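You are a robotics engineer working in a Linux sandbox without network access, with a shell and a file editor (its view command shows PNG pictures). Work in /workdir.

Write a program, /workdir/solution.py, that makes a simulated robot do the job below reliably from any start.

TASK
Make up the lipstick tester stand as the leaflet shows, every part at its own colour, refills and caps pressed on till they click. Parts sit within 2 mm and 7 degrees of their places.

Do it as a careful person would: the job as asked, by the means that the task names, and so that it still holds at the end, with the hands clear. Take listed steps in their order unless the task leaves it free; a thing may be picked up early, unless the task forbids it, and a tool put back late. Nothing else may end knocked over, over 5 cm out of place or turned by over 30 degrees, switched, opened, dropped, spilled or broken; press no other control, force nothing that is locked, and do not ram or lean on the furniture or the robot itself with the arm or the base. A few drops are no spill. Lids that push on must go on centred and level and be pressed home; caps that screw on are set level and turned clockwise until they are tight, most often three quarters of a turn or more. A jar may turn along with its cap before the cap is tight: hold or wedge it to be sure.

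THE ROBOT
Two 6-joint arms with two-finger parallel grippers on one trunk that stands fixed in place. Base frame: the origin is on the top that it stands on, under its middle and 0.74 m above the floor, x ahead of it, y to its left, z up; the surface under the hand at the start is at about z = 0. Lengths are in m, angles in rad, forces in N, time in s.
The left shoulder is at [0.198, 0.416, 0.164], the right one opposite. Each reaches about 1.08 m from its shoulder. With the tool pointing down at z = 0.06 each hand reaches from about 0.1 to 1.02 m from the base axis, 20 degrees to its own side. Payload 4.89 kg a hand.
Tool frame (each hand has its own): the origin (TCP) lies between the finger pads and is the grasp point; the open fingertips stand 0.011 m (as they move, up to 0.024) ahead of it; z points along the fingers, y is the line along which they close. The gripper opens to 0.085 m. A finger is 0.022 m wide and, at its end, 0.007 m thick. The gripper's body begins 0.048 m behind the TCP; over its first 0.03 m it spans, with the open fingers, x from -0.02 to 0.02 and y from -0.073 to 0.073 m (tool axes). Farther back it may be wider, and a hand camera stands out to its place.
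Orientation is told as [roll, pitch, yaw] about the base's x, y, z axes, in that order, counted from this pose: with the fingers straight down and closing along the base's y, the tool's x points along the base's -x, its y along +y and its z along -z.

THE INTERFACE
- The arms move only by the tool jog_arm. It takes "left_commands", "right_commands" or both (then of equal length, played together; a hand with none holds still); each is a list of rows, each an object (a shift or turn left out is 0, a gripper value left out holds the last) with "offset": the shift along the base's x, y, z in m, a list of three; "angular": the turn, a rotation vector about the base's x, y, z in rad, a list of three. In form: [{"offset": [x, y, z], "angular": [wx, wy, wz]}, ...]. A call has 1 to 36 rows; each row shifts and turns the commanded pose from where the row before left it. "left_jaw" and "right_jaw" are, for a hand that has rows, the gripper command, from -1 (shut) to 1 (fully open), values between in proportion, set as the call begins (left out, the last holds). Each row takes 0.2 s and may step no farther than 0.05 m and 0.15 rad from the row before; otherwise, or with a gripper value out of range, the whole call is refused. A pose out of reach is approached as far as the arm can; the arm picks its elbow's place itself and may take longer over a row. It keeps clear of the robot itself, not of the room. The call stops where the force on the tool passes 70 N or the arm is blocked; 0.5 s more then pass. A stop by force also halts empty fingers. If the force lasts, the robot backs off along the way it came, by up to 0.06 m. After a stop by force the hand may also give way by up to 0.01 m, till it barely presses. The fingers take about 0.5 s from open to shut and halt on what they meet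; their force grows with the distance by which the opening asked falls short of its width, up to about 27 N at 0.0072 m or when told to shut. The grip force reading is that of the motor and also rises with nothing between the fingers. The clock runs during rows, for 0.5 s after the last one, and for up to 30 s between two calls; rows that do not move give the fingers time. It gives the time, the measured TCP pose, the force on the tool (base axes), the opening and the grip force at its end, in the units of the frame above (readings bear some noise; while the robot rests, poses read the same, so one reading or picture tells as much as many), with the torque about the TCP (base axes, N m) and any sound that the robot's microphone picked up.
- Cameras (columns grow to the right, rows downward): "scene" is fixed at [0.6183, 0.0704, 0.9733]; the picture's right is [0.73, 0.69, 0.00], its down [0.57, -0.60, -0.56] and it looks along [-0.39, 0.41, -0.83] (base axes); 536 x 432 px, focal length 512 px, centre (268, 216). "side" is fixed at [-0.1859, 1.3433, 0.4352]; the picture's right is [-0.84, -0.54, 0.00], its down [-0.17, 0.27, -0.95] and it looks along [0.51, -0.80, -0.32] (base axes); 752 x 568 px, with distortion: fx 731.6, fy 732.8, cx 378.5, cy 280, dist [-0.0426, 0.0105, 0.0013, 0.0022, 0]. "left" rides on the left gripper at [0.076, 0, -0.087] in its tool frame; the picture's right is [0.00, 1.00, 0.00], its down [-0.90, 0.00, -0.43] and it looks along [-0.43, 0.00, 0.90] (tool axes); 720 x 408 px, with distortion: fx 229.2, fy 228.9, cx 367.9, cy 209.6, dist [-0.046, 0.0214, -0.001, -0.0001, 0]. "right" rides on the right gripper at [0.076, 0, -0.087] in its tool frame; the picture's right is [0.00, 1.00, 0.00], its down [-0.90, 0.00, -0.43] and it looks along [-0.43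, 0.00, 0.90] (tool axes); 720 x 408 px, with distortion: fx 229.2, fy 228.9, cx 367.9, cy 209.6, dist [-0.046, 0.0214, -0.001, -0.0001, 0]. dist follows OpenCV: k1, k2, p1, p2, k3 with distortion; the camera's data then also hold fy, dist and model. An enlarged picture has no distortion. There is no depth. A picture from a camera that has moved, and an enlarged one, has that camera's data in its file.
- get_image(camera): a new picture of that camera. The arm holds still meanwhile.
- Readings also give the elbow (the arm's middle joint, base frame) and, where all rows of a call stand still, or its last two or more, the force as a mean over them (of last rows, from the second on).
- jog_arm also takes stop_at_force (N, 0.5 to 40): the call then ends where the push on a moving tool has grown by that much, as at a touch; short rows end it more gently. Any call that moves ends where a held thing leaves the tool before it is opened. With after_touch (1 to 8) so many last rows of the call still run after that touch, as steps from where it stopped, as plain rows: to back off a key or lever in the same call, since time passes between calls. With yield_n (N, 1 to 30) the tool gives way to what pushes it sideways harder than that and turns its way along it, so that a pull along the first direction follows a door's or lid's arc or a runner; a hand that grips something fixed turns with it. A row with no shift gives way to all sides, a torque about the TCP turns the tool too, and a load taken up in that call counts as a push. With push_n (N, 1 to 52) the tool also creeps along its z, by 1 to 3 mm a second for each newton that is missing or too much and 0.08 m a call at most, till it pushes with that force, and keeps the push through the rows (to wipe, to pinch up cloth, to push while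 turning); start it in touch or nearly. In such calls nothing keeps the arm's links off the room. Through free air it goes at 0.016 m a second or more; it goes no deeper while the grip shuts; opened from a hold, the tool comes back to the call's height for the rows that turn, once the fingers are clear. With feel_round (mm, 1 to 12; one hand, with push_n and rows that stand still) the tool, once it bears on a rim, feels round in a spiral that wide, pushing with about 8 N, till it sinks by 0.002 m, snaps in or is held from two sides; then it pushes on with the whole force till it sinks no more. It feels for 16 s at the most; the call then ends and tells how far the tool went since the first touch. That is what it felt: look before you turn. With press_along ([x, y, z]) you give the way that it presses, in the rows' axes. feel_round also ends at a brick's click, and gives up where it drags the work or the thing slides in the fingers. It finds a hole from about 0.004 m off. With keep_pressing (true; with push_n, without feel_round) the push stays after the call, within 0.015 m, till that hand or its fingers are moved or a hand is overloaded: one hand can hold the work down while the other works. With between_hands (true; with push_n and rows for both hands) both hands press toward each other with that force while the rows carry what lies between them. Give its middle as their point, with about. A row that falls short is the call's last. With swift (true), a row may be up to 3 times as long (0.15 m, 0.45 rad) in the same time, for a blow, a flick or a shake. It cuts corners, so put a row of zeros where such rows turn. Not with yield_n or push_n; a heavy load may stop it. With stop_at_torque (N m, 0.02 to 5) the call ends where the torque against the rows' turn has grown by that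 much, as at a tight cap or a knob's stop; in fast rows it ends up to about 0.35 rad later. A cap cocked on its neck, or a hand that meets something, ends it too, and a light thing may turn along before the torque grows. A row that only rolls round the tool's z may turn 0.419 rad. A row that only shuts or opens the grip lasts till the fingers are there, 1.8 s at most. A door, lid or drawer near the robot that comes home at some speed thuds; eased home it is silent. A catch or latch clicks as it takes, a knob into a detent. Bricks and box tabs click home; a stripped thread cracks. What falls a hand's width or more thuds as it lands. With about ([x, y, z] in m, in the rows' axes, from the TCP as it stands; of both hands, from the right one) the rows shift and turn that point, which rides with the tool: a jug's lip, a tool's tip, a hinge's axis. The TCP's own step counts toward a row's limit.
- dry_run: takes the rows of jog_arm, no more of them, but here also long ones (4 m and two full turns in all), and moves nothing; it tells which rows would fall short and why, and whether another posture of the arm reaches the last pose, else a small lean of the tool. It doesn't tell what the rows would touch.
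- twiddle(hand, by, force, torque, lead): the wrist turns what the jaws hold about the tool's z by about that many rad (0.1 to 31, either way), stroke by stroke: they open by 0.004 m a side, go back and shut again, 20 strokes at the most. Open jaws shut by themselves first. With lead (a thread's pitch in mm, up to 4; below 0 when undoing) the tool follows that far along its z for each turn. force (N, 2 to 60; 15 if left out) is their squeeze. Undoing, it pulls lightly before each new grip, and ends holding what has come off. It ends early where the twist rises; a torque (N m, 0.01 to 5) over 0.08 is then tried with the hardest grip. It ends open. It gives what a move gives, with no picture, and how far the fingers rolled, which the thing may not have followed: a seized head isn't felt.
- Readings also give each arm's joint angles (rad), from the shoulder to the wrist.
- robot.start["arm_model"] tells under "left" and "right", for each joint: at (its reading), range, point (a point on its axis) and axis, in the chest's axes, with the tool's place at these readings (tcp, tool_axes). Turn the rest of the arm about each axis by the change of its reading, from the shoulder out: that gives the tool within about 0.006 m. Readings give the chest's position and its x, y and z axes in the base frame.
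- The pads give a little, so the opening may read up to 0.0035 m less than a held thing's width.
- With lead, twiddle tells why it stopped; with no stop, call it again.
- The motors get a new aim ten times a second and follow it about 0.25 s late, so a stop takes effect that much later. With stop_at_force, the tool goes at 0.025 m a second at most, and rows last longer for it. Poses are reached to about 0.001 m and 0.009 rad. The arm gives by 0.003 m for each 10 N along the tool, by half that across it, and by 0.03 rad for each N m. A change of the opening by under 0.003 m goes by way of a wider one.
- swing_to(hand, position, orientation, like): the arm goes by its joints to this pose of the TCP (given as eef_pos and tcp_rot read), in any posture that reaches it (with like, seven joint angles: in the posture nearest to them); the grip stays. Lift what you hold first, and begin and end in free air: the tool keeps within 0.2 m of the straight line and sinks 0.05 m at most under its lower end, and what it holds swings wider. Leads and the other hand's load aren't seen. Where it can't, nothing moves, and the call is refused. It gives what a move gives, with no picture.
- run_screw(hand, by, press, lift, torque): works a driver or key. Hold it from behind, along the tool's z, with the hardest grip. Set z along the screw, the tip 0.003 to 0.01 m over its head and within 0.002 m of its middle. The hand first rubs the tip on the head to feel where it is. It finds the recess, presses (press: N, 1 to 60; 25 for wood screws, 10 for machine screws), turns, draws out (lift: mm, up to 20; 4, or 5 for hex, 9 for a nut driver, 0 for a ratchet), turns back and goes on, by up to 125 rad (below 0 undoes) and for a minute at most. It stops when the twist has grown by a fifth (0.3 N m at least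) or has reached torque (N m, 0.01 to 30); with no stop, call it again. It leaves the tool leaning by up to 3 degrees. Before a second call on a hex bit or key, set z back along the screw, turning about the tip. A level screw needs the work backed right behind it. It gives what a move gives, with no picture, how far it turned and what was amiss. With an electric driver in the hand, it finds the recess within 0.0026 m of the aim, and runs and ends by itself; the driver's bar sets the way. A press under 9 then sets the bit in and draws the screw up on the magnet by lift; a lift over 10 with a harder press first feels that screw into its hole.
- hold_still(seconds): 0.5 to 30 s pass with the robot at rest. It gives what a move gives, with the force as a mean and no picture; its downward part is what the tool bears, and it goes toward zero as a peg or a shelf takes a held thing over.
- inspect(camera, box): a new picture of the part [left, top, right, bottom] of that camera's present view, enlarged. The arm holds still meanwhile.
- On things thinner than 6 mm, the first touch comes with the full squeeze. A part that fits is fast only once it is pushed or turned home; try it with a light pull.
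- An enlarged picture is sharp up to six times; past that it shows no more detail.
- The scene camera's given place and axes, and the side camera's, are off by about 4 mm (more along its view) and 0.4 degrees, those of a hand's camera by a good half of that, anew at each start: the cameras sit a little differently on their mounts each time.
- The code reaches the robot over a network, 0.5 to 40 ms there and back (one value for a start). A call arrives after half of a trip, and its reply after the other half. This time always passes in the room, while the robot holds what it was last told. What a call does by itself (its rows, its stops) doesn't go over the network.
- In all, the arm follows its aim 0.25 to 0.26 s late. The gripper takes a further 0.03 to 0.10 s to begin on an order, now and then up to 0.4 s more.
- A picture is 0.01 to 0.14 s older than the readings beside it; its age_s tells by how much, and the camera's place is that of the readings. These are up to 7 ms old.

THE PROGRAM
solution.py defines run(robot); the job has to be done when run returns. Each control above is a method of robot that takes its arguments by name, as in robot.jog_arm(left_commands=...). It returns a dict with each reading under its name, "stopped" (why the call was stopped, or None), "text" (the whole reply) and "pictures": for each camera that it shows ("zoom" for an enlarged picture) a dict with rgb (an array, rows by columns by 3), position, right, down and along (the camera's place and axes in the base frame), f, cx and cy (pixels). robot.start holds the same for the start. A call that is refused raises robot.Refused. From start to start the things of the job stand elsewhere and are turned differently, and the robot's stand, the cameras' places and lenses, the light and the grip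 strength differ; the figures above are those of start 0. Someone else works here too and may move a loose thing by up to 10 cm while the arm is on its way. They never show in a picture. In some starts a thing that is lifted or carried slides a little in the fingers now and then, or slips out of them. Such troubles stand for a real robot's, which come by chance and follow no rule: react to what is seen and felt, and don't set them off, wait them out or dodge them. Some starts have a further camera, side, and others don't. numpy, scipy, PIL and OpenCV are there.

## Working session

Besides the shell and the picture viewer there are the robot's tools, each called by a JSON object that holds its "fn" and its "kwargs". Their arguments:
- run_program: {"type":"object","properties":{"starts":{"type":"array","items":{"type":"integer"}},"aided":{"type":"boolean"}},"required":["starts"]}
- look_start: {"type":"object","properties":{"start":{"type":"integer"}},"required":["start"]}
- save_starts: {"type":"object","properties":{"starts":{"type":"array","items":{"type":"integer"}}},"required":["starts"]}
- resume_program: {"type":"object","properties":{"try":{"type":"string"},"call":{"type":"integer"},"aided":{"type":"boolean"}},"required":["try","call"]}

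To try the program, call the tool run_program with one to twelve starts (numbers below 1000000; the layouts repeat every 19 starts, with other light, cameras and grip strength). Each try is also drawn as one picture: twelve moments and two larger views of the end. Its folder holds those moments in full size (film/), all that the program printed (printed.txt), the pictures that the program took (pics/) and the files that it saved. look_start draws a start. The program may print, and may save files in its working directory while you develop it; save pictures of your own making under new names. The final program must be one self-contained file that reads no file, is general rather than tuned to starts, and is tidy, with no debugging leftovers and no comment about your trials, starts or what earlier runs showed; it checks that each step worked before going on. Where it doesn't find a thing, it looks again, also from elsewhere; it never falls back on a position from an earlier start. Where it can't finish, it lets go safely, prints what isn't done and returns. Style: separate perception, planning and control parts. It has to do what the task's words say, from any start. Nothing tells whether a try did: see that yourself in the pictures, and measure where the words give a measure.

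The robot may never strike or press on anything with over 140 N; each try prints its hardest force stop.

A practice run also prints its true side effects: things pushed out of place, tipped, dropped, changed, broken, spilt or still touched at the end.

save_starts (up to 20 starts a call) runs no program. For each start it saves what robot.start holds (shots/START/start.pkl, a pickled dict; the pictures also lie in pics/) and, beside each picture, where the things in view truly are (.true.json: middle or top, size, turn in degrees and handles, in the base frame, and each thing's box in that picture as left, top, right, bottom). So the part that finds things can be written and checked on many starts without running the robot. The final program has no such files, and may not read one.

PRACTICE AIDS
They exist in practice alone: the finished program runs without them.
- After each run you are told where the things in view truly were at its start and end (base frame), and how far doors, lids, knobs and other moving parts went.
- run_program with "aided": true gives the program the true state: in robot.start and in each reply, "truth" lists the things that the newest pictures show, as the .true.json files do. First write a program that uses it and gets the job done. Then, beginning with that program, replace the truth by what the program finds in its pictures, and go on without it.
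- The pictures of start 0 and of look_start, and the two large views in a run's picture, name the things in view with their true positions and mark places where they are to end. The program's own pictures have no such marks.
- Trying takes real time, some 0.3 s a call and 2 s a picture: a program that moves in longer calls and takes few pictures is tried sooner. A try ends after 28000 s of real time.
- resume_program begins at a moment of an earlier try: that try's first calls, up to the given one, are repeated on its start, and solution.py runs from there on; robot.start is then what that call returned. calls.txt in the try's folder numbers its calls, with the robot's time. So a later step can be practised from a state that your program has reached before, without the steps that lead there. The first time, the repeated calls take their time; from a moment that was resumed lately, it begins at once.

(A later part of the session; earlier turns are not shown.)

```bash
cd /workdir; cat src/e_map.py
```

```text
LEVELS = np.array([0.004, 0.015, 0.026, 0.04, 0.055, 0.07, 0.085, 0.1, 0.115])
TALL_SLOPE, BOARD_AREA, WALL, DROP = 2.0, 0.035, 1.0, 0.2
FIRM = 60


def disc(radius):
    return cv2.getStructuringElement(cv2.MORPH_ELLIPSE, (2 * int(round(radius / TABLE_GRID.cell)) + 1,) * 2)


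def footprint(points):
    """The cells of the table that lie under the hull of some points."""
    mask = np.zeros(TABLE_GRID.shape, np.uint8)
    cv2.fillConvexPoly(mask, np.int32(np.round(16 * cv2.convexHull(np.float32(TABLE_GRID.cells(points))))), 1, shift=4)
    return mask > 0


class Clutter:
    """How high things that are no part of the job may stand, carved out from where views show bare table."""

    def __init__(self, bases):
        self.bases = bases
        self.bare, self.sight = np.zeros((2, len(LEVELS)) + TABLE_GRID.shape, np.float32)

    def add(self, view, known):
        bare = np.uint8(view["table"] > 0.4)
        for thing in known:
            if view.faces(thing.corners):
                grown = thing.corners + 0.005 * unit(thing.corners - thing.middle)
                cv2.fillConvexPoly(bare, cv2.convexHull(np.int32(view.project(grown))), 1)
        bare = np.float32(cv2.erode(bare, np.ones((3, 3), np.uint8))) * view["open"]
        for k, level in enumerate(LEVELS):
            self.bare[k] += TABLE_GRID.warp(view, bare, level)
            self.sight[k] += TABLE_GRID.warp(view, view["open"], level)

    def maps(self, holder):
        """The heights, and the mask of free table.

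        A large patch of clutter is a leaflet's board, which leans back; all beyond the table's far edge counts as wall.
        """
        free = self.bare > np.clip(0.3 * self.sight, 0.6, 2.6)
        free[:3] &= np.logical_and.accumulate(free[3::-1])[:0:-1]
        labels, _ = ndimage.label(cv2.morphologyEx(np.uint8(free[0]), cv2.MORPH_OPEN, disc(0.012)))
        table = labels == 1 + np.bincount(labels.ravel(), minlength=2)[1:].argmax()
        within = footprint(np.array([TABLE_GRID.point(*cell) for cell in np.argwhere(table)[::7]]))
        blocked = ~free[0] & (cv2.erode(np.uint8(within), disc(0.045)) > 0)
        for base in self.bases:
            blocked &= ~footprint(base + circle(0.11))
        if holder:
            blocked &= ~footprint(carry(holder.pose, square(0.086, 0.03)))
        blocked = cv2.morphologyEx(np.uint8(blocked), cv2.MORPH_OPEN, np.ones((3, 3), np.uint8))
        inward = cv2.distanceTransform(np.uint8((blocked > 0) | ~cv2.dilate(np.uint8(table), disc(0.003)).astype(bool)), cv2.DIST_L2, 3) * TABLE_GRID.cell
        hull = np.where(free.any(0), LEVELS[free.argmax(0)], np.minimum(LEVELS[-1] + TALL_SLOPE * inward, 0.28))
        labels, _ = ndimage.label(blocked)
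        board = (blocked > 0) & (np.bincount(labels.ravel())[labels] * TABLE_GRID.cell ** 2 > BOARD_AREA)
        front = ndimage.grey_closing(np.where(board.any(1), board.argmax(1), board.shape[1]), 41)
        behind = (np.arange(board.shape[1]) - front[:, None]) * TABLE_GRID.cell
        hull = np.where(board & (behind > -0.007), np.minimum(hull, 0.015 + TALL_SLOPE * behind), hull)
        walls = np.arange(TABLE_GRID.shape[1]) > np.percentile(np.nonzero(table)[1], 99.9) + 0.02 / TABLE_GRID.cell
        return cv2.dilate(np.float32(hull * blocked + WALL * walls), disc(0.003)), table


@dataclass
class Scene:
    """All that is known of the table: the stand with the parts seated in it, the loose parts and the clutter."""
    stand: Thing
    colours: list
    clutter: np.ndarray
    table: np.ndarray
    rack: Thing = None
    holder: Thing = None
    loose: dict = field(default_factory=dict)
    seated: set = field(default_factory=set)
    rejected: list = field(default_factory=list)
    searched: list = field(default_factory=list)

    @property
    def edge_row(self):
        """The row of cells along the table's left edge."""
        return np.flatnonzero(self.table.sum(1) > 50).max()

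    def seat(self, kind, colour):
        """A part as it stands when it is home."""
        x, y = (0, SLOT_Y) if kind == "sign" else (slot_x(self.colours.index(colour)), WELL_Y)
        return Thing(kind, colour, self.stand.pose @ frame((x, y, SEAT[kind])))

    def fixtures(self):
        return [self.stand] + [self.seat(*key) for key in sorted(self.seated)]

    def supports(self):
        return [thing for thing in (self.stand, self.rack) if thing]

    def over_seat(self, part):
        """Whether a part stands in its seat, home or not."""
        offset = origin(part.pose) - origin(self.seat(*part.key).pose)
        return norm(offset[:2]) < 0.003 and offset[2] < MOUTH[part.kind] - SEAT[part.kind] - 0.004 and part.tilt < 0.1

    def topmost(self):
        """The seated parts that have no other seated on them."""
        above = {"case": "refill", "refill": "cap"}
        return [(kind, colour) for kind, colour in sorted(self.seated) if (above.get(kind), colour) not in self.seated]

    def clear(self, thing):
        """Drops what was taken for clutter in the place of a thing."""
        if self.clutter is not None:
            self.clutter[cv2.dilate(np.uint8(footprint(thing.corners)), disc(0.012)) > 0] = 0

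    def note(self, parts):
        """Takes in loose parts that new views show."""
        for part in parts:
            if part.key not in self.loose:
                self.clear(part)
            self.loose[part.key] = part
            if part.kind == "sign" and abs(origin(part.pose)[2] - SIGN_FOOT) < 0.002 and part.tilt < 0.1:
                self.holder = Thing("holder", "", standing(origin(part.pose) * (1, 1, 0), bearing(part.pose[:3, 0])))

    def note_rack(self, rack):
        if rack:
            self.rack = rack
            self.clear(rack)

    def things(self, but=None):
        """All known things but one part, and but the refill that this part would cover."""
        covered = ("refill", but[1]) if but and but[0] == "cap" else None
        things = self.fixtures() + list(self.loose.values()) + [self.rack, self.holder]
        return [thing for thing in things if thing and thing.key not in (but, covered)]

    def relief(self, but=None):
        """The height of what stands on each cell of the table; beyond its left edge there is a drop."""
        heights = self.clutter.copy()
        beyond = heights[self.edge_row + 3:]
        beyond[beyond == 0] = -DROP
        for thing in self.things(but):
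            for solid in SHAPES[thing.kind]:
                points = carry(thing.pose, solid.points)
                under = footprint(points)
                heights[under] = np.maximum(heights[under], points[:, 2].max())
        return heights


def survey_scene(views, stand, colours, bases):
    """Builds the scene from views of the whole table."""
    rack, sign = find_rack(views), find_sign(views)
    scene = Scene(stand, colours, None, None, rack)
    scene.note(find_parts(views, scene) + [sign] * bool(sign))
    clutter = Clutter([base * (1, 1, 0) for base in bases])
    for view in views:
        clutter.add(view, [thing for thing in scene.things() if thing.kind not in ("sign", "holder")])
    scene.clutter, scene.table = clutter.maps(scene.holder)
    return scene


def pale_places(views, scene, point):
    """Groups of places round a point that are pale from all sides and belong to nothing known, the nearest group first."""
    levels, heights, shares = np.array([0.003, 0.018, 0.033, 0.048, 0.063, 0.1]), scene.relief(SIGN), []
    searched = footprint(point + circle(0.24)) & (cv2.dilate(np.uint8(scene.table), disc(0.03)) > 0) & (scene.clutter < 0.03)
    for level in levels:
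        sight = sum(TABLE_GRID.warp(v, v["open"], level) for v in views)
        share = np.float32(sum(TABLE_GRID.warp(v, v["pale"] * v["open"], level) for v in views) / np.maximum(sight, 2))
        shares.append((cv2.dilate(share, disc(0.006)) * searched * (heights < level + 0.008))[::4, ::4])
    labels, count = ndimage.label(np.array(shares) > 0.55, np.ones((3, 3, 3)))
    depth, groups = ndimage.uniform_filter(np.array(shares), (1, 5, 5)), []
    for cells in (np.argwhere(labels == k + 1) for k in range(count)):
        best = cells[np.argsort(-depth[tuple(cells.T)])[:400]]
        groups += [np.array([TABLE_GRID.point(4 * row, 4 * column) + levels[k] * Z for k, row, column in best])] * (len(best) > 12)
    return sorted(groups, key=lambda places: norm(places - point).min())[:3]


def sign_guesses(places, views, count=4):
    """Unlike poses of the sign with its middle at one of some places, in which it covers pale pixels and has none round it."""
    yaw, tilt, roll = (a.ravel() for a in np.meshgrid(*map(np.radians, (range(0, 360, 12), range(0, 91, 10), (0, 12, -12, 90)))))
    attitudes = Rotation.from_euler("ZXY", np.c_[yaw, tilt, roll][(tilt < 1.5) | (roll == 0)]).as_matrix()
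    face = np.array([(x, 0, z) for x in (-0.06, -0.03, 0.03, 0.06) for z in (-0.04, 0, 0.04)])
    rim = np.array([(x, 0, z) for x in (-0.082, -0.05, 0.05, 0.082) for z in (-0.062, -0.03, 0.03, 0.062) if (abs(x) > 0.07) != (abs(z) > 0.05)])
    lowest = places[:, 2:] - 0.07 * abs(attitudes[:, 2, 0]) - 0.05 * abs(attitudes[:, 2, 2])
    rows, columns = np.nonzero((lowest > -0.008) & ((lowest < 0.034) | (places[:, 2:] > 0.09)))
    poses, merits, found = frame(places[rows], attitudes[columns]), [], []
    for some in np.array_split(poses, len(poses) // 20000 + 1):
        inner, outer = carry(some, face), carry(some, rim)
        merits.append(sum((v.sample("pale", inner) - v.sample("table", inner)).mean(1) - 0.7 * v.sample("pale", outer).mean(1) for v in views))
    for pose in poses[np.argsort(-np.concatenate(merits))[:300]] @ frame(-HEIGHT["sign"] / 2 * Z):
        sign = Thing("sign", "", pose)
        if len(found) < count and all(norm(sign.corners[:, None] - other.corners).min(0).max() > 0.025 for other in found):
            found.append(sign)
    return found


def sign_as_it_rests(sign, views, others):
    """The sign with its round corners at the end where the views show them, and flat on the table if it is nearly so."""
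    def square_foot(way):
        tips = carry(way.pose, np.array([(x, 0, 0.0015) for x in (-0.0685, 0.0685)]))
        return np.mean(np.concatenate([v.sample("pale", tips)[v.unhidden(tips, others, 0.001)] for v in views] + [[0.5]]))
    sign = max(sign, turned_over(sign), key=lambda way: square_foot(way) + 2 * way.pose[2, 2] ** 3)
    if abs(sign.corners[:, 2]).max() < 0.011:
        return fit_edges(replace(sign, pose=flat_sign(sign.middle, bearing(sign.pose[:3, 2]))), views, "xyw", others)
    return fit_edges(sign, views, "xyzts", others)


def find_fallen_sign(views, scene, point):
    """The header sign somewhere round a point, however it stands, leans or lies."""
    others, fits = scene.things(SIGN), []
    plain = [view.without([scene.rack.corners] if scene.rack else []) for view in views]
    for places in pale_places(plain, scene, point):
        for guess in sign_guesses(places, plain):
            rough = fit_shape(guess, plain, "xyzts", (0.008, 0.008, 0.005, 0.004, 0.003, 0.002, 0.001))
            sign = sign_as_it_rests(fit_edges(rough, views, "xyzts", others, (0.008, 0.005, 0.003)), views, others)
            shown = sum(view.unhidden(sign.corners, (), 0).mean() > 0.7 for view in views)
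            if shown > 1 and sign.corners[:, 2].min() > -0.004 and scene.table[footprint(sign.middle + circle(0.04, 8))].any():
                fits.append(replace(sign, score=0.7 * sign.score + 0.3 * rough.score))
    return max(fits, key=lambda sign: sign.score, default=None)


def leads(key, views, scene):
    """Places worth a close look for a missing part: spare spots of its colour, and new things on the bare table."""
    known, last, clutter = scene.things(key), scene.loose.get(key), Clutter([])
    for view in views:
        clutter.add(view, known)
    bare = cv2.erode(np.uint8(scene.table & (scene.clutter == 0)), disc(0.006)) > 0
    covered = bare & (clutter.sight[0] > 1.5) & (clutter.bare[0] < 0.25 * clutter.sight[0])
    _, _, stats, middles = cv2.connectedComponentsWithStats(cv2.morphologyEx(np.uint8(covered), cv2.MORPH_OPEN, disc(0.003)))
    found = [(TABLE_GRID.point(*middle[::-1]), min(area / (600 if key == SIGN else 40), 1)) for middle, area in zip(middles[1:], stats[1:, 4])]
    for point, near in spare_spots(views, key[1], known) if key != SIGN else ():
        old = scene.clutter[footprint(point + circle(0.012, 8))].any()
        found.append((point * (1, 1, 0), 0.1 if old else 0.5 + 0.15 * len(near)))
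    found = [(Thing(*key, flat_sign(point, 0.0)) if key == SIGN else Thing("spot", "", frame(point)), merit) for point, merit in found]
    if key == SIGN:
        signs = find_sign(views), last and find_fallen_sign(best_views(views, last.middle) or views, scene, last.middle)
        found += [(sign, 2.5 * sign.score) for sign in signs if sign]
    spots = []
    for spot, _ in sorted(found, key=lambda lead: (norm(lead[0].middle - last.middle) if last else 0) - lead[1]):
        if all(norm(spot.middle - other.middle) > 0.03 for other in spots + scene.searched):
            spots.append(spot)
    return spots


def locate_stand(views, scene):
    """The stand wherever it may be in these views, or None."""
    stand = find_stand(views, scene.colours)[0]
    if stand:
        others = replace(scene, stand=stand).fixtures()[1:]
        stand = fit_edges(stand, best_views(views, stand.middle, 3) or views, "xyw", others, (0.005, 0.003, 0.0015))
    return stand if stand and stand.score > 0.35 else None


def hiding(scene, thing):
    """The known things that may hide some of this one."""
    return [other for other in scene.things() if other.key != thing.key and norm(other.middle - thing.middle) < 0.16]


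def see_loose(part, view, scene):
    """A loose part as one close view shows it; None if it is no longer there."""
    free = posture(part)
    rough = fit_shape(part, [view], free.replace("z", "").replace("t", ""))
    seen = max((fit_edges(start, [view], free, hiding(scene, part)) for start in (part, rough)), key=lambda fit: fit.score)
    if "z" in free:
        seen = settled(seen, view.eye, scene.supports())
        seen = fit_edges(seen, [view], posture(seen).replace("z", ""), hiding(scene, part), (0.001, 0.0007))
    there = seen.score > 0.6 or seen.score > 0.25 and Window(view, seen).likeness(seen, False) > 0.35
    return mouth_found(seen, [view], hiding(scene, part)) if there else None


def fit_in_hand(part, view, moves, stiffness, reaches=(0.002, 0.0012, 0.0007)):
    """Fits a part between the pads, and scores it by the edges that a slide would shift."""
    part = fit_edges(part, [view], moves, (), reaches, stiffness)
    edges = Edges(part, view, 0.0012)
    telling = 0.05 + (edges.ways @ axes(part.pose).T @ view.tool[:3, 1]) ** 2
    found = np.minimum(2.5 * edges.weights, edges.trust) * np.exp(-(edges.errors(part.pose) / 3.5) ** 2)
    return replace(part, score=float(telling @ found / (telling @ edges.trust + 1)))


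def see_gripped(part, view):
    """A part that the fingers have just closed on, and that still rests on its surface; None if it is not there."""
    closing = view.tool[:3, 1]
    moves = 0.001 * np.array([np.r_[closing, 0 * X], np.r_[unit(np.cross(closing, Z)), 0 * X], np.r_[Z, 0 * X]])
    fits = [fit_in_hand(replace(part, pose=nudged(part, far * moves[1])), view, moves, (10, 1, FIRM)) for far in (0, -2.5, 2.5, -5, 5, -8, 8)]
    seen = max(fits, key=lambda fit: fit.score - 20 * norm(fit.middle - part.middle))
    return seen if seen.score > 0.5 else see_held(replace(seen, score=1.0), view)


def see_held(part, view):
    """A part in the fingers: it is where it was gripped, unless the view shows clearly that it slid or swung."""
    closing = view.tool[:3, 1]
    axis = max(part.pose[:3, 2], -view.tool[:3, 2], key=lambda way: abs(way @ closing) < 0.85)
    pivot, lever = np.cross(closing, part.middle - origin(view.tool)), norm(origin(part.pose) - origin(view.tool))
    moves = 0.001 * np.array([np.r_[closing, 0 * X], np.r_[axis, 0 * X], np.r_[np.cross(closing, axis), 0 * X], np.r_[pivot, closing] / lever])
    firm = fit_in_hand(part, view, moves, (10, FIRM, FIRM, FIRM), (0.001, 0.0007))
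    if firm.score > max(part.score - 0.08, 0.6):
        return firm

    def best(start, move, offsets, stiffness):
        starts = (replace(start, pose=nudged(start, far * move)) for far in offsets)
        return max((fit_in_hand(start, view, moves, stiffness) for start in starts), key=lambda fit: fit.score)
    swings, loose = 3 * np.arange(-int(75 * lever), int(75 * lever) + 1), (10, 0.5, FIRM, 0.5)
    slid = best(part, moves[1], (0, -3, -6, -9, -13), (10, 0, FIRM, FIRM))
    swung = max(best(part, moves[3], swings, loose), best(slid, moves[3], swings, loose), key=lambda fit: fit.score)
    swung = best(swung, moves[1], (0, -3, 3, -6), loose)
    anyhow = best(fit_shape(part, [view], moves), moves[2], (0, -2, 2), (10, 1, 1, 1))
    seen = max(zip((firm, slid, swung, anyhow), (0, 0.08, 0.15, 0.22)), key=lambda fit: fit[0].score - fit[1])[0]
    return seen if seen.score > 0.3 else None


def see_stand(view, scene, held=None):
    """The stand as one close view shows it: the known one if the view shows too little of it, None if it has moved."""
    others = scene.fixtures()[1:] + [held] * bool(held)
    stand = fit_edges(scene.stand, [view], "xyw", others, (0.003, 0.0015, 0.0008))
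    marks = [carry(stand.pose, square(0.008, 0.004, slot_x(k), SWATCH_Y) + STAND_TOP * Z) for k in range(4)]
    coloured = np.concatenate([view.sample(colour, points)[view.unhidden(points, others, 0.002)] for colour, points in zip(scene.colours, marks)])
    if len(coloured) > 2 and coloured.mean() < 0.3:
        return None
    return stand if len(coloured) > 5 and stand.score > 0.6 else scene.stand


def see_seated(key, views, scene):
    """A part as it stands in its seat, home or higher; None if the views do not show it there."""
    seat = scene.seat(*key)
    others = [other for other in scene.fixtures() if other.key != key and other.key != ("refill", seat.colour)]
    alone = [[view] for view in views if key != SIGN or abs(unit(view.eye - seat.middle) @ seat.pose[:3, 1]) > 0.15]
    moves = np.r_[freedoms(seat, "xyz"), [0.001 * np.r_[seat.pose[:3, 1], -2 * seat.pose[:3, 0] / HEIGHT["sign"]]]][:3 + (key == SIGN)]
    starts = [up * moves[2] for up in (0, 4, 8, 12)] + [lean * move for move in moves[3:] for lean in (-2.5, 2.5)]
    for some in [views] * (len(views) > 1) + alone:
        fits = [fit_edges(replace(seat, pose=nudged(seat, start)), some, moves, others, stiffness=(20, 20, 0, 0.3)[:len(moves)]) for start in starts]
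        best = max(fits, key=lambda fit: fit.score - 10 * norm(fit.middle - seat.middle))
        if best.score > (0.5 if len(some) == len(views) else 0.58):
            return mouth_found(best, some, others)
    return None


def is_home(part, scene):
    return bool(part) and part.tilt < 0.033 and abs(part.middle - scene.seat(*part.key).middle).max() < 0.003
```

```bash
cd /workdir; cat src/h_job.py
```

```text
SURVEY_RINGS = ((0.30, 0.24, np.linspace(110, -85, 8)), (0.48, 0.30, np.linspace(-72, 75, 7)))
FAR_RING = (0.70, 0.30, (-48, -62))
PRESSES = (5, 12, 17, 24)
MOST_SETBACKS = 9


class NoHold(Trouble):
    """The fingers cannot get at a part."""


class Job:
    """The steps of the leaflet, each checked by eye and by feel."""

    def __init__(self, robot):
        self.hand, self.idle = Hand(robot, "left"), Hand(robot, "right")
        self.faults = (Trouble, robot.Refused, ValueError, IndexError, cv2.error)
        self.scene, self.others = None, TRUNK
        self.held, self.in_hand = None, None
        self.lost, self.setbacks, self.doubts, self.moves = set(), Counter(), Counter(), Counter()

    # ----- Looking

    def park_idle_arm(self):
        """Raises the right arm out of the left one's way."""
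        last = np.r_[PARKED, self.idle.q[5]]
        first = np.r_[self.idle.q[0], last[1:3], last[2] + 0.6, last[4:]]
        self.idle.swing(*self.idle.arm.links(np.array([first, last]))["pose"])
        self.others = TRUNK + self.idle.arm.capsules(self.idle.q)

    def ring_views(self, ring, earlier=()):
        """Views from a circle round the arm's base, as far as it lies over the table and can be reached."""
        reach, height, azimuths = ring
        views = []
        for azimuth in np.radians(azimuths):
            pose = survey_pose(self.hand.arm.base, reach, azimuth, height)
            below = origin(pose) * (1, 1, 0) + circle(0.08, 12)
            if self.scene:
                if not self.scene.table[footprint(below)].any() or not self.try_to_go(pose):
                    continue
            elif not earlier or max(view.sample("table", below).mean() for view in earlier) > 0.2:
                self.hand.swing(pose)
            else:
                continue
            views.append(self.hand.view())
        return views

    def views_of(self, thing, count, height, zoom=False):
        """Views of a thing from several sides."""
        poses = self.planner(thing.key).viewpoints(thing, self.hand.opening, self.hand.q, count, height, self.load())
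        return [self.hand.view(thing.corners if zoom else None) for pose in poses if self.try_to_go(pose)]

    def first_survey(self):
        """Finds the stand, the parts and the clutter, and calibrates the camera on the stand."""
        camera, base = self.hand.camera, self.hand.arm.base
        views = self.ring_views(SURVEY_RINGS[0])
        camera.balance(views)
        views += self.ring_views(SURVEY_RINGS[1], views)
        stand, colours = find_stand(views)
        if not stand:
            views += self.ring_views(FAR_RING, views)
            stand, colours = find_stand(views)
        if not stand:
            raise Trouble("the stand is not to be seen")
        stand = calibrate(camera, stand, best_views(views, stand.middle, 6))
        self.scene = survey_scene(views, stand, colours, [base, self.idle.arm.base])
        places = [(part.middle - base)[:2] for part in self.scene.loose.values()]
        if len(places) < sum(map(len, STEPS)) or any(norm(place) > 0.56 and place[1] < 0 for place in places):
            views += self.ring_views(FAR_RING)
            self.scene = survey_scene(views, stand, colours, [base, self.idle.arm.base])
        close = self.views_of(stand, 3, 0.17, zoom=True)
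        if all(see_stand(view, self.scene) for view in close):
            self.scene.stand = calibrate(camera, stand, close + best_views(views, stand.middle, 3))
        else:
            self.find_stand_again()

    def find_stand_again(self):
        """Looks down on the stand; tells whether it has moved."""
        last = self.scene.stand
        for count in (1, 3):
            stand = locate_stand(self.views_of(last, count, 0.24), self.scene)
            if stand:
                self.scene.stand = stand
                self.scene.stand = see_stand(self.hand.view(stand.corners), self.scene, self.held and self.carried) or stand
                return norm(stand.corners - last.corners).max() > 0.003
        raise Trouble("the stand is not to be seen")

    def finds(self, key, views, enough):
        """Notes the loose parts that some views show; tells whether this one is among them."""
        if len(views) < 2:
            return False
        found = find_parts(views, self.scene)
        found = [part for part in found if part and (part.score > enough if part.key == key else part.score > 0.5 and shown_whole(part, views))]
        self.scene.note(found)
        return any(part.key == key for part in found)

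    def finds_at(self, key, spot):
        """Looks closely at a place; tells whether this part is there."""
        if key != SIGN:
            return self.finds(key, self.views_of(spot, 3, 0.125, zoom=True), 0.3)
        views = self.views_of(spot, 4, 0.17, zoom=spot.score > 0.5)
        sign = len(views) > 1 and find_fallen_sign(views, self.scene, spot.middle)
        if sign and sign.score > 0.55:
            self.scene.note([sign])
        return self.scene.loose.get(SIGN) is sign is not None

    def search(self, key):
        """Looks for a part round where it was, then all over the table, and closely at all that may be it."""
        scene, last = self.scene, self.scene.loose.get(key)
        for everywhere in (False, True) if last else (True,):
            views = sum(map(self.ring_views, (*SURVEY_RINGS, FAR_RING)), []) if everywhere else self.views_of(last, 4, 0.2)
            if len(views) < 2:
                continue
            scene.stand = locate_stand(views, scene) or scene.stand
            if key[0] == "refill":
                scene.note_rack(find_rack(views))
            if self.finds(key, views, 0.55):
                return
            if key != SIGN and (everywhere or norm(last.middle - scene.seat(*key).middle) < 0.1):
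                seated = see_seated(key, self.stand_views(), scene)
                if seated:
                    return scene.note([seated])
            for spot in leads(key, views, scene)[:3]:
                if self.finds_at(key, spot):
                    return scene.searched.clear()
                scene.searched.append(spot)
            if everywhere and self.finds(key, views, 0.25):
                return
        del scene.searched[:-6]
        raise Trouble("a part is not to be seen")

    def stand_views(self):
        """Close views of the stand and of all that is in it."""
        views = self.views_of(replace(self.scene.stand, kind="display"), 3, 0.19, zoom=True)
        seen = [see_stand(view, self.scene) for view in views]
        if not views or not all(seen):
            self.find_stand_again()
            return self.views_of(replace(self.scene.stand, kind="display"), 3, 0.19, zoom=True)
        self.scene.stand = fit_edges(self.scene.stand, views, "xyw", self.scene.fixtures()[1:])
        return views

    def review(self):
        """Looks whether all that was seated is still home; what is not has to be done again."""
        views, good = self.stand_views(), True
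        for key in self.scene.topmost():
            seen = see_seated(key, views, self.scene)
            if not is_home(seen, self.scene) and self.doubts[key, "review"] < 2:
                self.doubts[key, "review"] += 1
                self.scene.loose[key] = seen or self.scene.seat(*key)
                self.scene.seated.remove(key)
                self.lost |= set() if seen else {key}
                good = False
        return good

    # ----- Moving

    def planner(self, key=None):
        return Planner(self.hand.arm, self.others, self.scene, key or (self.held.key if self.held else None))

    @property
    def carried(self):
        """The held part where it is now."""
        return replace(self.held, pose=self.hand.pose @ self.in_hand)

    def load(self):
        return load_points(self.carried, self.hand.pose) if self.held else None

    def try_to_go(self, goal):
        """Travels to a tool pose, if there is a free way."""
        legs = self.planner().route(self.hand.aim, goal, self.hand.opening, self.load())
        if legs:
            arrived = self.hand.travel(legs)
            self.check_grip()
            if not arrived:
                raise Trouble("the arm did not get where it was sent")
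        return bool(legs)

    def go(self, goal):
        if not self.try_to_go(goal):
            raise Trouble("there is no free way")

    def check_grip(self):
        """Notes where a part left the fingers, if it has."""
        if self.held and not fills(self.hand.opening, self.carried, self.hand.pose):
            part, self.held = self.carried, None
            self.scene.loose[part.key] = replace(part, pose=shifted(part.pose, -part.corners[:, 2].min() * Z))
            raise Trouble("the part is not in the fingers")

    def doubt(self, part, why):
        """Gives up an attempt over a doubtful picture; after two of them, a part that searches keep finding is trusted."""
        self.doubts[part.key, why] += 1
        if self.doubts[part.key, why] <= 2 or part.score < 0.45:
            if part.score < 0.45:
                self.scene.rejected.append(part)
            raise Trouble(why)
        return part

    # ----- Handling

    def approach(self, key, homeward):
        """Brings the open fingers before a loose part; gives the part, the tool's pose for the grip, and the plan's last word."""
        hand, part = self.hand, self.scene.loose[key]
        for _ in range(4):
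            planner = self.planner(key)
            if self.scene.over_seat(part):
                seat = self.scene.seat(*key)
                part = replace(part, pose=shifted(nearest_like(seat, part.pose), (origin(part.pose) - origin(seat.pose)) * Z))
                plan = planner.pressing(part, hand.q)
            else:
                plan = planner.transfer(part, hand.q, 8.0 * self.moves[key], homeward)[1]
            if plan is None:
                raise NoHold("there is no way to take the part")
            pose, hold, direct = plan
            if abs(hand.opening - hold.opening) > 0.002:
                hand.set_opening(hold.opening)
            if self.scene.over_seat(part) or not posture(part):
                self.go(backed(pose, HOVER))
                return part, pose, direct
            in_sight = planner.sight(backed(pose, HOVER)[None], part)[0] > 0.6
            lookouts = [] if in_sight else planner.viewpoints(part, hand.opening, hand.q, 1, 0.125)
            self.go(lookouts[0] if lookouts else backed(pose, HOVER))
            seen = see_loose(part, hand.view(None if key[0] == "sign" else part.corners), self.scene)
            seen = seen or self.doubt(part, "the part is not where it was")
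            self.scene.note([replace(seen, score=part.score)])
            if norm(seen.middle - part.middle) < 0.005 and norm(rotvec(axes(seen.pose) @ axes(part.pose).T)) < 0.15:
                if lookouts:
                    self.go(backed(pose, HOVER))
                return self.scene.loose[key], seen.pose @ np.linalg.inv(part.pose) @ pose, direct
            part = self.scene.loose[key]
        raise Trouble("the part does not hold still")

    def grip(self, part, pose):
        """Closes the fingers on a part and sees how it sits in them; backs off if anything is amiss."""
        hand, opening = self.hand, self.hand.opening
        hand.shift_to(backed(pose, HOVER - 0.01), SLOW)
        try:
            if not hand.shift_to(backed(pose, 0.008), SLOW, stop_at_force=4) or not hand.shift_to(pose, 2 * CREEP, stop_at_force=4):
                if norm(origin(hand.pose) - origin(pose)) > 0.004:
                    raise Trouble("the fingers met something")
            hand.set_opening(0)
            if not fills(hand.opening, part, hand.pose):
                raise Trouble("the fingers did not close on the part")
            in_sight = posture(part) and self.planner(part.key).sight(hand.pose[None], part)[0] > 0.6
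            part = clamped(part, hand.pose, hand.opening)
            if in_sight:
                part = see_gripped(part, hand.view(part.corners)) or self.doubt(part, "the part is not seen in the fingers")
            self.held, self.in_hand = part, np.linalg.inv(hand.pose) @ part.pose
        except Trouble:
            hand.set_opening(opening)
            hand.shift_to(backed(pose, HOVER), SLOW)
            raise

    def look_at_held(self, view):
        seen = see_held(self.carried, view) or self.carried
        self.in_hand = np.linalg.inv(view.tool) @ seen.pose

    def let_go(self, lift):
        """Opens the fingers a little and draws them straight up, or straight back if one is under the part."""
        self.scene.loose[self.held.key] = self.carried
        self.lost.discard(self.held.key)
        self.hand.set_opening(max(self.hand.opening, span(self.carried, self.hand.pose)) + AJAR)
        self.held = None
        way = Z if abs(self.hand.aim[2, 1]) < 0.5 else -self.hand.aim[:3, 2]
        self.hand.shift_to(shifted(self.hand.aim, 0.015 * way), SLOW)
        self.hand.shift_to(shifted(self.hand.aim, (lift - 0.015) * way), GENTLE)

    def set_down(self):
        """Stands or lays the held part on a free spot of the table, or else puts it back where it was."""
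        goal = self.held.pose
        if self.held.kind != "sign":
            cost, spot = self.planner().setting_down(self.carried, np.linalg.inv(self.in_hand), self.hand.q)
            goal = spot if np.isfinite(cost) else goal
        self.moves[self.held.key] += 1
        self.go(shifted(goal, 0.04 * Z) @ np.linalg.inv(self.in_hand))
        self.look_at_held(self.hand.view(self.carried.corners))
        pose, part = goal @ np.linalg.inv(self.in_hand), replace(self.held, pose=goal)
        if self.hand.shift_to(shifted(pose, 0.008 * Z), SLOW, stop_at_force=3):
            self.hand.shift_to(shifted(pose, -0.004 * Z), CREEP, stop_at_force=2)
        self.let_go(0.04)
        self.scene.note([part])

    def line_up(self):
        """Brings the held part just over its seat; gives the tool's pose with the part home."""
        hand, kind, key = self.hand, self.held.kind, self.held.key
        goal, stand_checked = None, False
        for _ in range(8):
            hold = np.linalg.inv(self.in_hand)
            if goal is None:
                (cost, goal), height = self.planner().fitting(self.held, hold, hand.q), SAFE_HEIGHT
                if not np.isfinite(cost):
                    raise Trouble("the part cannot go home in this hold")
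            pose = shifted(goal, (height - SEAT[kind]) * Z) @ hold
            if height == SAFE_HEIGHT:
                self.go(pose)
            else:
                hand.shift_to(frame(origin(pose) * (1, 1, 0) + origin(hand.aim)[2] * Z, axes(pose)), SLOW)
                hand.shift_to(pose, SLOW, stop_at_force=4)
                self.check_grip()
            view = hand.view(np.concatenate([self.carried.corners, swatch_middles(self.scene.stand.pose)]))
            self.look_at_held(view)
            stand = see_stand(view, self.scene, self.carried)
            if not stand_checked and (stand is None or stand is self.scene.stand and height == SAFE_HEIGHT):
                stand_checked, goal = not self.find_stand_again(), None
                continue
            self.scene.stand = stand or self.scene.stand
            goal = nearest_like(self.scene.seat(*key), self.carried.pose)
            change = np.linalg.inv(pose) @ shifted(goal, (height - SEAT[kind]) * Z) @ np.linalg.inv(self.in_hand)
            if norm(origin(change)) > 0.006 or norm(rotvec(axes(change))) > 0.08:
                goal = None
            elif height == SAFE_HEIGHT:
                height = MOUTH[kind] + 0.008
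            else:
                hand.shift_to(shifted(goal, (MOUTH[kind] + 0.003 - SEAT[kind]) * Z) @ np.linalg.inv(self.in_hand), 2 * CREEP)
                return goal @ np.linalg.inv(self.in_hand)
        raise Trouble("the part does not line up")

    def press_home(self, home):
        """Lowers the held part into its seat and presses until it is home or clicks; tells whether it did."""
        hand, snaps, felt_round = self.hand, self.held.kind in ("refill", "cap"), self.held.kind == "sign"
        hand.clicked, presses = False, list(PRESSES)
        while presses:
            touched = not hand.shift_to(shifted(home, -0.008 * Z), CREEP, stop_at_force=presses.pop(0))
            self.check_grip()
            short = origin(hand.pose)[2] - origin(home)[2]
            if not touched or hand.clicked and snaps or short < 0.003 and not snaps:
                return touched or hand.clicked
            if short > 0.008:
                if felt_round:
                    return False
                felt_round = True
                hand.feel_round()
                self.check_grip()
                home = frame(origin(hand.pose) * (1, 1, 0) + origin(home)[2] * Z, axes(home))
                presses = list(PRESSES)
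            elif not snaps and len(presses) < len(PRESSES) - 1:
                return True
        return True

    def release(self):
        """Lets go of a part in its seat, and sees that it is home."""
        key, scene = self.held.key, self.scene
        self.let_go(0.05 if key[0] in ("cap", "sign") else SAFE_HEIGHT - SEAT[key[0]] - 0.03)
        view = self.hand.view(np.concatenate([scene.seat(*key).corners, swatch_middles(scene.stand.pose)]))
        scene.stand = see_stand(view, scene, scene.seat(*key)) or scene.stand
        seen = see_seated(key, [view], scene)
        if not is_home(seen, scene):
            seen = see_seated(key, self.stand_views(), scene)
        if not is_home(seen, scene) and self.doubts[key, "release"] < 2:
            self.doubts[key, "release"] += 1
            if seen is None:
                self.lost.add(key)
                raise Trouble("the part is not in its seat")
            return scene.note([seen])
        scene.seated.add(key)
        del scene.loose[key]

    def take(self, key, homeward=True):
        """Finds a part and grips it; tells whether it can go home in this hold."""
        if key in self.lost or key not in self.scene.loose:
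            self.search(key)
        self.lost.add(key)
        part, pose, direct = self.approach(key, homeward)
        self.grip(part, pose)
        return direct

    def lift(self, height):
        self.hand.shift_to(shifted(self.hand.aim, height * Z), SLOW)
        self.check_grip()

    def make_room(self, key):
        """Moves the loose neighbour that keeps the fingers from a part."""
        other = self.planner(key).blocker(self.scene.loose[key], self.hand.q)
        if not other:
            raise Trouble("there is no way to take the part")
        self.setbacks[key] += 1
        self.take(other.key, homeward=False)
        self.lift(rise(self.held))
        self.set_down()

    def slide_sign(self):
        """Slides the fallen sign toward the table's edge; the last stretch comes only after a fresh look."""
        hand, sign, planner = self.hand, self.scene.loose[SIGN], self.planner(SIGN)
        path = planner.slide_path(sign, hand.q)
        tools = [] if path is None else planner.dragging(sign, path if len(path) < 11 else path[:-5])
        if len(tools) < 2:
            raise Trouble("there is no way to take the sign")
        self.moves[SIGN] += 1
        hand.set_opening(FULL_OPENING)
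        self.go(shifted(tools[0], 0.04 * Z))
        hand.shift_to(shifted(tools[0], -0.008 * Z), SLOW, stop_at_force=3)
        hand.drag(shifted(tools[1:], (origin(hand.aim) - origin(tools[0]))[2] * Z))
        self.scene.loose[SIGN] = replace(sign, pose=path[len(tools) - 1])

    def bring_home(self, key):
        """One attempt: takes a part, and either presses it home or puts it where it can be taken better."""
        try:
            direct = self.take(key)
        except NoHold:
            return self.slide_sign() if key == SIGN else self.make_room(key)
        if self.scene.over_seat(self.held):
            self.press_home(shifted(self.hand.aim, (SEAT[key[0]] - origin(self.held.pose)[2]) * Z))
            return self.release()
        self.lift(rise(self.held))
        if not direct:
            return self.set_down()
        for _ in range(2):
            if self.press_home(self.line_up()) or key == SIGN:
                return self.release()
            self.lift(MOUTH[key[0]] + 0.02 - origin(self.carried.pose)[2])
        self.set_down()
        self.review()
        raise Trouble("the part does not go in")

    def empty_hand(self):
        """After a trouble: puts down what the fingers still hold."""
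        for _ in range(2):
            with contextlib.suppress(*self.faults):
                if self.held:
                    self.set_down()
        if self.held:
            self.hand.shift_to(shifted(self.hand.aim, -self.carried.corners[:, 2].min() * Z), SLOW, stop_at_force=3)
            self.let_go(0.06)

    def work(self):
        self.park_idle_arm()
        self.first_survey()
        while True:
            key = next_part(self.scene, self.hand.arm.base, self.setbacks)
            if key is None and self.review() or self.setbacks[key] + self.moves[key] // 2 >= MOST_SETBACKS:
                return
            try:
                if key:
                    self.bring_home(key)
            except self.faults:
                self.setbacks[key] += 1
                self.empty_hand()


def run(robot):
    job = Job(robot)
    try:
        job.work()
    except job.faults as fault:
        print("Stopped:", fault)
    undone = [" ".join(key[::-1]).strip() for step in STEPS for key in step if not job.scene or key not in job.scene.seated]
    print("Not done: " + ", ".join(undone) if undone else "The tester stand is made up.")
```

```bash
cd /workdir; cat src/g_hand.py; cat dev/g11.py; cat dev/rl.py; cat dev/lg.sh dev/ev.sh; cat build.sh
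```

```text
# ======================================================================================
# Control
# ======================================================================================

FAST, GENTLE, SLOW, CREEP = 0.045, 0.02, 0.005, 0.001
PARKED = np.array([0.5, 0.0, 1.05, 2.62, np.pi / 2])


class Trouble(Exception):
    """A step did not go as planned; the robot has to look again."""


class Hand:
    """One arm with its gripper and its camera."""

    def __init__(self, robot, name):
        self.robot, self.name, self.arm = robot, name, Arm(name, robot.start)
        self.reply, self.clicked = robot.start, False
        self.aim = self.pose
        self.camera = Camera(robot.start["pictures"][name], self.pose)

    @property
    def pose(self):
        return frame(self.reply[self.name + "_eef_pos"], Rotation.from_euler("xyz", self.reply[self.name + "_tcp_rot"]).as_matrix() @ DOWN)

    @property
    def q(self):
        return np.array(self.reply[self.name + "_joint angles"])[Arm.JOINTS]

    @property
    def opening(self):
        return self.reply[self.name + "_gripper_width"]

    @property
    def force(self):
        return np.array(self.reply[self.name + "_force"])

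    def play(self, rows, **options):
        """Runs rows of jog_arm; tells whether they ran to their end."""
        for first in range(0, len(rows), 36):
            try:
                self.reply = self.robot.jog_arm(**{self.name + "_commands": rows[first:first + 36]}, **options)
            except self.robot.Refused as refusal:
                self.aim = self.pose
                raise Trouble("a move was refused") from refusal
            self.clicked |= any(sound in str(self.reply.get("heard")) for sound in ("snap", "click"))
            if self.reply["stopped"] or any("out of reach" in key for key in self.reply):
                self.aim = self.pose
                return False
        return True

    def rows_along(self, path, step):
        """Rows of even length that lead from the present aim through the poses of a path."""
        poses = np.concatenate([self.aim[None], path])
        shifts, turns = np.diff(origin(poses), axis=0), rotvec(axes(poses[1:]) @ np.swapaxes(axes(poses[:-1]), 1, 2))
        done = np.r_[0, np.cumsum(np.maximum(norm(shifts) / step, norm(turns) / min(0.14, 0.03 + 4 * step)) + 1e-9)]
        at = np.interp(np.linspace(0, done[-1], int(done[-1]) + 2), done, np.arange(len(poses)))
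        leg = np.minimum(at.astype(int), len(path) - 1)
        share = (at - leg)[:, None]
        places, rotations = origin(poses[leg]) + share * shifts[leg], turn(share * turns[leg]) @ axes(poses[leg])
        self.aim = path[-1]
        return [{"offset": shift.tolist(), "angular": spin.tolist()}
                for shift, spin in zip(np.diff(places, axis=0), rotvec(rotations[1:] @ np.swapaxes(rotations[:-1], 1, 2)))]

    def travel(self, legs):
        """Moves through free air, gently on the legs up and down and fast across; tells whether it arrived."""
        rows = []
        for k, leg in enumerate(legs):
            rows += self.rows_along(leg, FAST if k == 1 else GENTLE) + [{}]
        miss = norm(origin(self.pose) - origin(self.aim)) if self.play(rows) else np.inf
        if miss > 0.003:
            self.aim = self.pose
        return miss < 0.012

    def swing(self, *goals):
        """Moves through free air by the joints."""
        stops = self.arm.joints(np.array([self.aim, *goals]))
        path = self.arm.links(np.concatenate([np.linspace(a, b, 30)[1:] for a, b in zip(stops, stops[1:])]))["pose"]
        return self.play(self.rows_along(path, FAST) + [{}])

    def shift_to(self, goal, step, **options):
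        """Moves straight to a pose, and learns from where the tool ends how it follows its aim."""
        arrived = self.play(self.rows_along(goal[None], step), **options)
        miss = origin(self.pose) - origin(goal)
        if arrived and step <= SLOW and norm(self.force) < 4:
            self.aim = frame(origin(goal) + (0.3 if norm(miss) < 0.003 else 1) * miss, axes(self.pose))
        return arrived

    def feel_round(self):
        """With the held part bearing on a rim, feels round for the hole."""
        self.play([{}] * 3, push_n=8, feel_round=5, press_along=[0, 0, -1])
        self.aim = self.pose

    def drag(self, path):
        """Leads the tool through some poses while it presses down on what lies under it, and lifts it off."""
        self.play([{}] * 3 + self.rows_along(path, 2 * SLOW), push_n=14, press_along=[0, 0, -1], stop_at_force=25)
        self.play([{"offset": [0, 0, GENTLE]}] * 2 + [{}])
        self.aim = self.pose

    def set_opening(self, opening):
        self.play([{}, {}], **{self.name + "_jaw": float(np.clip(2 * opening / FULL_OPENING - 1, -1, 1))})

    def view(self, points=None):
        """A new picture: the whole one, or enlarged round some points of the room."""
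        if points is None:
            picture = self.robot.get_image(camera=self.name)["pictures"][self.name]
        else:
            picture = self.robot.inspect(camera=self.name, box=self.box_round(points))["pictures"]["zoom"]
        return View(picture, self.pose, self.opening, self.camera, self.arm.capsules(self.q)[:5])

    def box_round(self, points):
        picture = self.robot.start["pictures"][self.name]
        size = np.array(picture["rgb"].shape[1::-1])
        inside = carry(np.linalg.inv(self.pose), points) - CAMERA_EYE
        seen = inside @ self.camera.mount
        pixels = picture["f"] * seen[:, :2] / np.maximum(seen[:, 2:], 0.02) + (picture["cx"], picture["cy"])
        low, high = np.clip(pixels.min(0) - 14, 0, size), np.clip(pixels.max(0) + 14, 0, size)
        half = size / 2 * np.clip(((high - low) / size).max(), 0.33, 0.95)
        middle = np.clip((low + high) / 2, half, size - half)
        return [int(v) for v in np.r_[middle - half, middle + half]]
from rl import *
from core import *
# g11.py RUN CALL NAME : the views of a find_parts event round the true place of a part, with colour maps
R=Run(sys.argv[1]); e=R.ev('find_parts',int(sys.argv[2]))[0]; V=R.views(e); sc=R.scene(e); col,kind=sys.argv[3].split(); from lib import tname
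T=e[5][tname(Thing(kind,col,None))]; c0=np.array(T['centre']); N=best_views(V,c0,4); ims=[]; ms=[]; print(T,'rack',sc.rack and sc.rack.middle, 'gain',V[0].camera.gain)
for v in N:
    p=np.int32(v.project(c0)); h=int(0.05*v.scale(c0)); x,y=np.clip(p-h,0,None); cr=lambda a:cv2.resize(a[y:y+2*h,x:x+2*h],(300,300),interpolation=cv2.INTER_NEAREST)
    ims.append(cr(v.rgb[...,::-1])); ms.append(cr(np.dstack([v.bytes(col),v.bytes('gold'),v.bytes('any')-v.bytes(col)])))
mont(ims+ms,'/workdir/v/a.png',len(N),w=280)
for point,near in colour_spots(V,col):
    if norm(point-c0)<0.05:
        print('spot',point.round(3),len(near),{n:round(float(sum(v.sample(n,point+circle(0.002,6)).sum() for v in best_views(V,point,4))),1) for n in COLOURS},floors(point,sc.supports()))
        for fl in set(floors(point,sc.supports()))-{RACK_FLOOR}:
            for g in guesses(col,point,near[:5],fl):
                r=recognise(g,near[:5],sc.supports()); print('  ',fl,g.kind,'%.2f'%r.score,np.round(1e3*(r.middle-c0),1),'t%.0f'%np.degrees(r.tilt))
import sys,pickle,cv2,glob,numpy as np
sys.path.insert(0,'/workdir'); sys.path.insert(0,'/workdir/dev')
import core as c
from lib import overlay,tname,mont
def unplain(x):
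    if isinstance(x,tuple) and len(x)==2 and x[0] in('Thing','Scene') and isinstance(x[1],dict):
        f={k:unplain(v) for k,v in x[1].items()}; o=object.__new__(getattr(c,x[0])); o.__dict__.update(f); return o
    if isinstance(x,dict): return {k:unplain(v) for k,v in x.items()}
    return type(x)(unplain(v) for v in x) if isinstance(x,(list,tuple)) else x
def decode(p): return cv2.imread(p['file'])[...,::-1].copy() if 'file' in p else cv2.imdecode(p['rgb'],1)
class Run:
    def __init__(s,name):
        s.name=name
        d=pickle.load(open(glob.glob(f'/workdir/runs/{name}*/rec.pkl')[0] if not name[-1].isdigit() else f'/workdir/runs/{name}/rec.pkl','rb')); s.calls,s.start=d['calls'],d['start']; s.events=unplain(d['events'])
        F=sorted(glob.glob(f'/workdir/runs/{name}/pics/*.png'),key=lambda f:int(f.split('/')[-1].split('_')[0])); F=[f for f in F if not f.split('/')[-1].startswith('000')]
        P=[p for _,_,r in s.calls for p in r['pictures'].values()]
        if len(F)==len(P):
            for f,p in zip(F,P): p['file']=f
    def pic(s,n,cam=None):
        P=s.calls[n-1][2]['pictures']; p=dict(P[cam] if cam else list(P.values())[0]); p['rgb']=decode(p); return p
    def view(s,e):
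        cam=object.__new__(c.Camera); cam.__dict__.update(e[4][2]); return c.View(s.pic(e[1]),e[4][0],e[4][1],cam)
    def views(s,e):
        cam=object.__new__(c.Camera); cam.__dict__.update(e[4][2]); arm=c.Arm('left',s.start); return [c.View(s.pic(n),t,o,cam,arm.capsules(arm.joints(t))[:5]) for n,t,o in e[6]]
    def scene(s,e):
        import zlib; sc=[x for x in e[2] if isinstance(x,c.Scene)][0]; sc.clutter,sc.table=pickle.loads(zlib.decompress(pickle.load(open(f'/workdir/runs/{s.name}/maps.pkl','rb')))); return sc
    def ev(s,name,n=None): return [e for e in s.events if e[0]==name and (n is None or e[1]==n)]
class Done(Exception): pass
class Fake:
    """Plays the recorded replies back, whatever is asked."""
    def __init__(s,R,upto): s.R,s.n,s.upto,s.start=R,0,upto,R.start
    class Refused(Exception): pass
    def __getattr__(s,name):
        def call(**k):
            if s.n>=s.upto: raise Done()
            n,_,r=s.R.calls[s.n]; s.n+=1
            if n!=name: raise Done('diverged at %d: %s/%s'%(s.n,name,n))
            return dict(r,pictures={a:dict(p,rgb=decode(p)) for a,p in r['pictures'].items()})
        return call
def replay(name,upto,mod=c):
    R=Run(name); job=mod.Job(Fake(R,upto))
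    try: job.work()
    except (Done,mod.Trouble) as e: print("done",e)
    return R,job
#!/bin/sh
# lg.sh RUN FROM TO : log lines in a range of calls
awk -v a=$2 -v b=$3 '{n=substr($1,2)+0; if(n>=a&&n<=b) print}' /workdir/runs/$1/log.txt | sed "s/{'stop_at_force': \([0-9.]*\)}/f\1/; s/  */ /g; s/ tilt / t/" | cut -c1-${4:-170}
#!/bin/sh
# ev.sh RUN FROM TO : the main events only
sh /workdir/dev/lg.sh $1 $2 $3 ${4:-210} | grep -E 'DROP|TROUBLE|find_parts|find_sign|fallen|make_room|push_n|leads|transfer|bring_home|set_down|see_loose|see_gripped|see_seated|feel_round $|leant|slide' | sed 's/bring_home/>>/; s/ a([^)]*)//'
cd /workdir; cat src/*.py > dev/core.py
if [ "$1" = rec ]; then cat dev/core.py dev/rec.py $2 > solution.py; fi
if [ "$1" = final ]; then cp dev/core.py solution.py; fi
```

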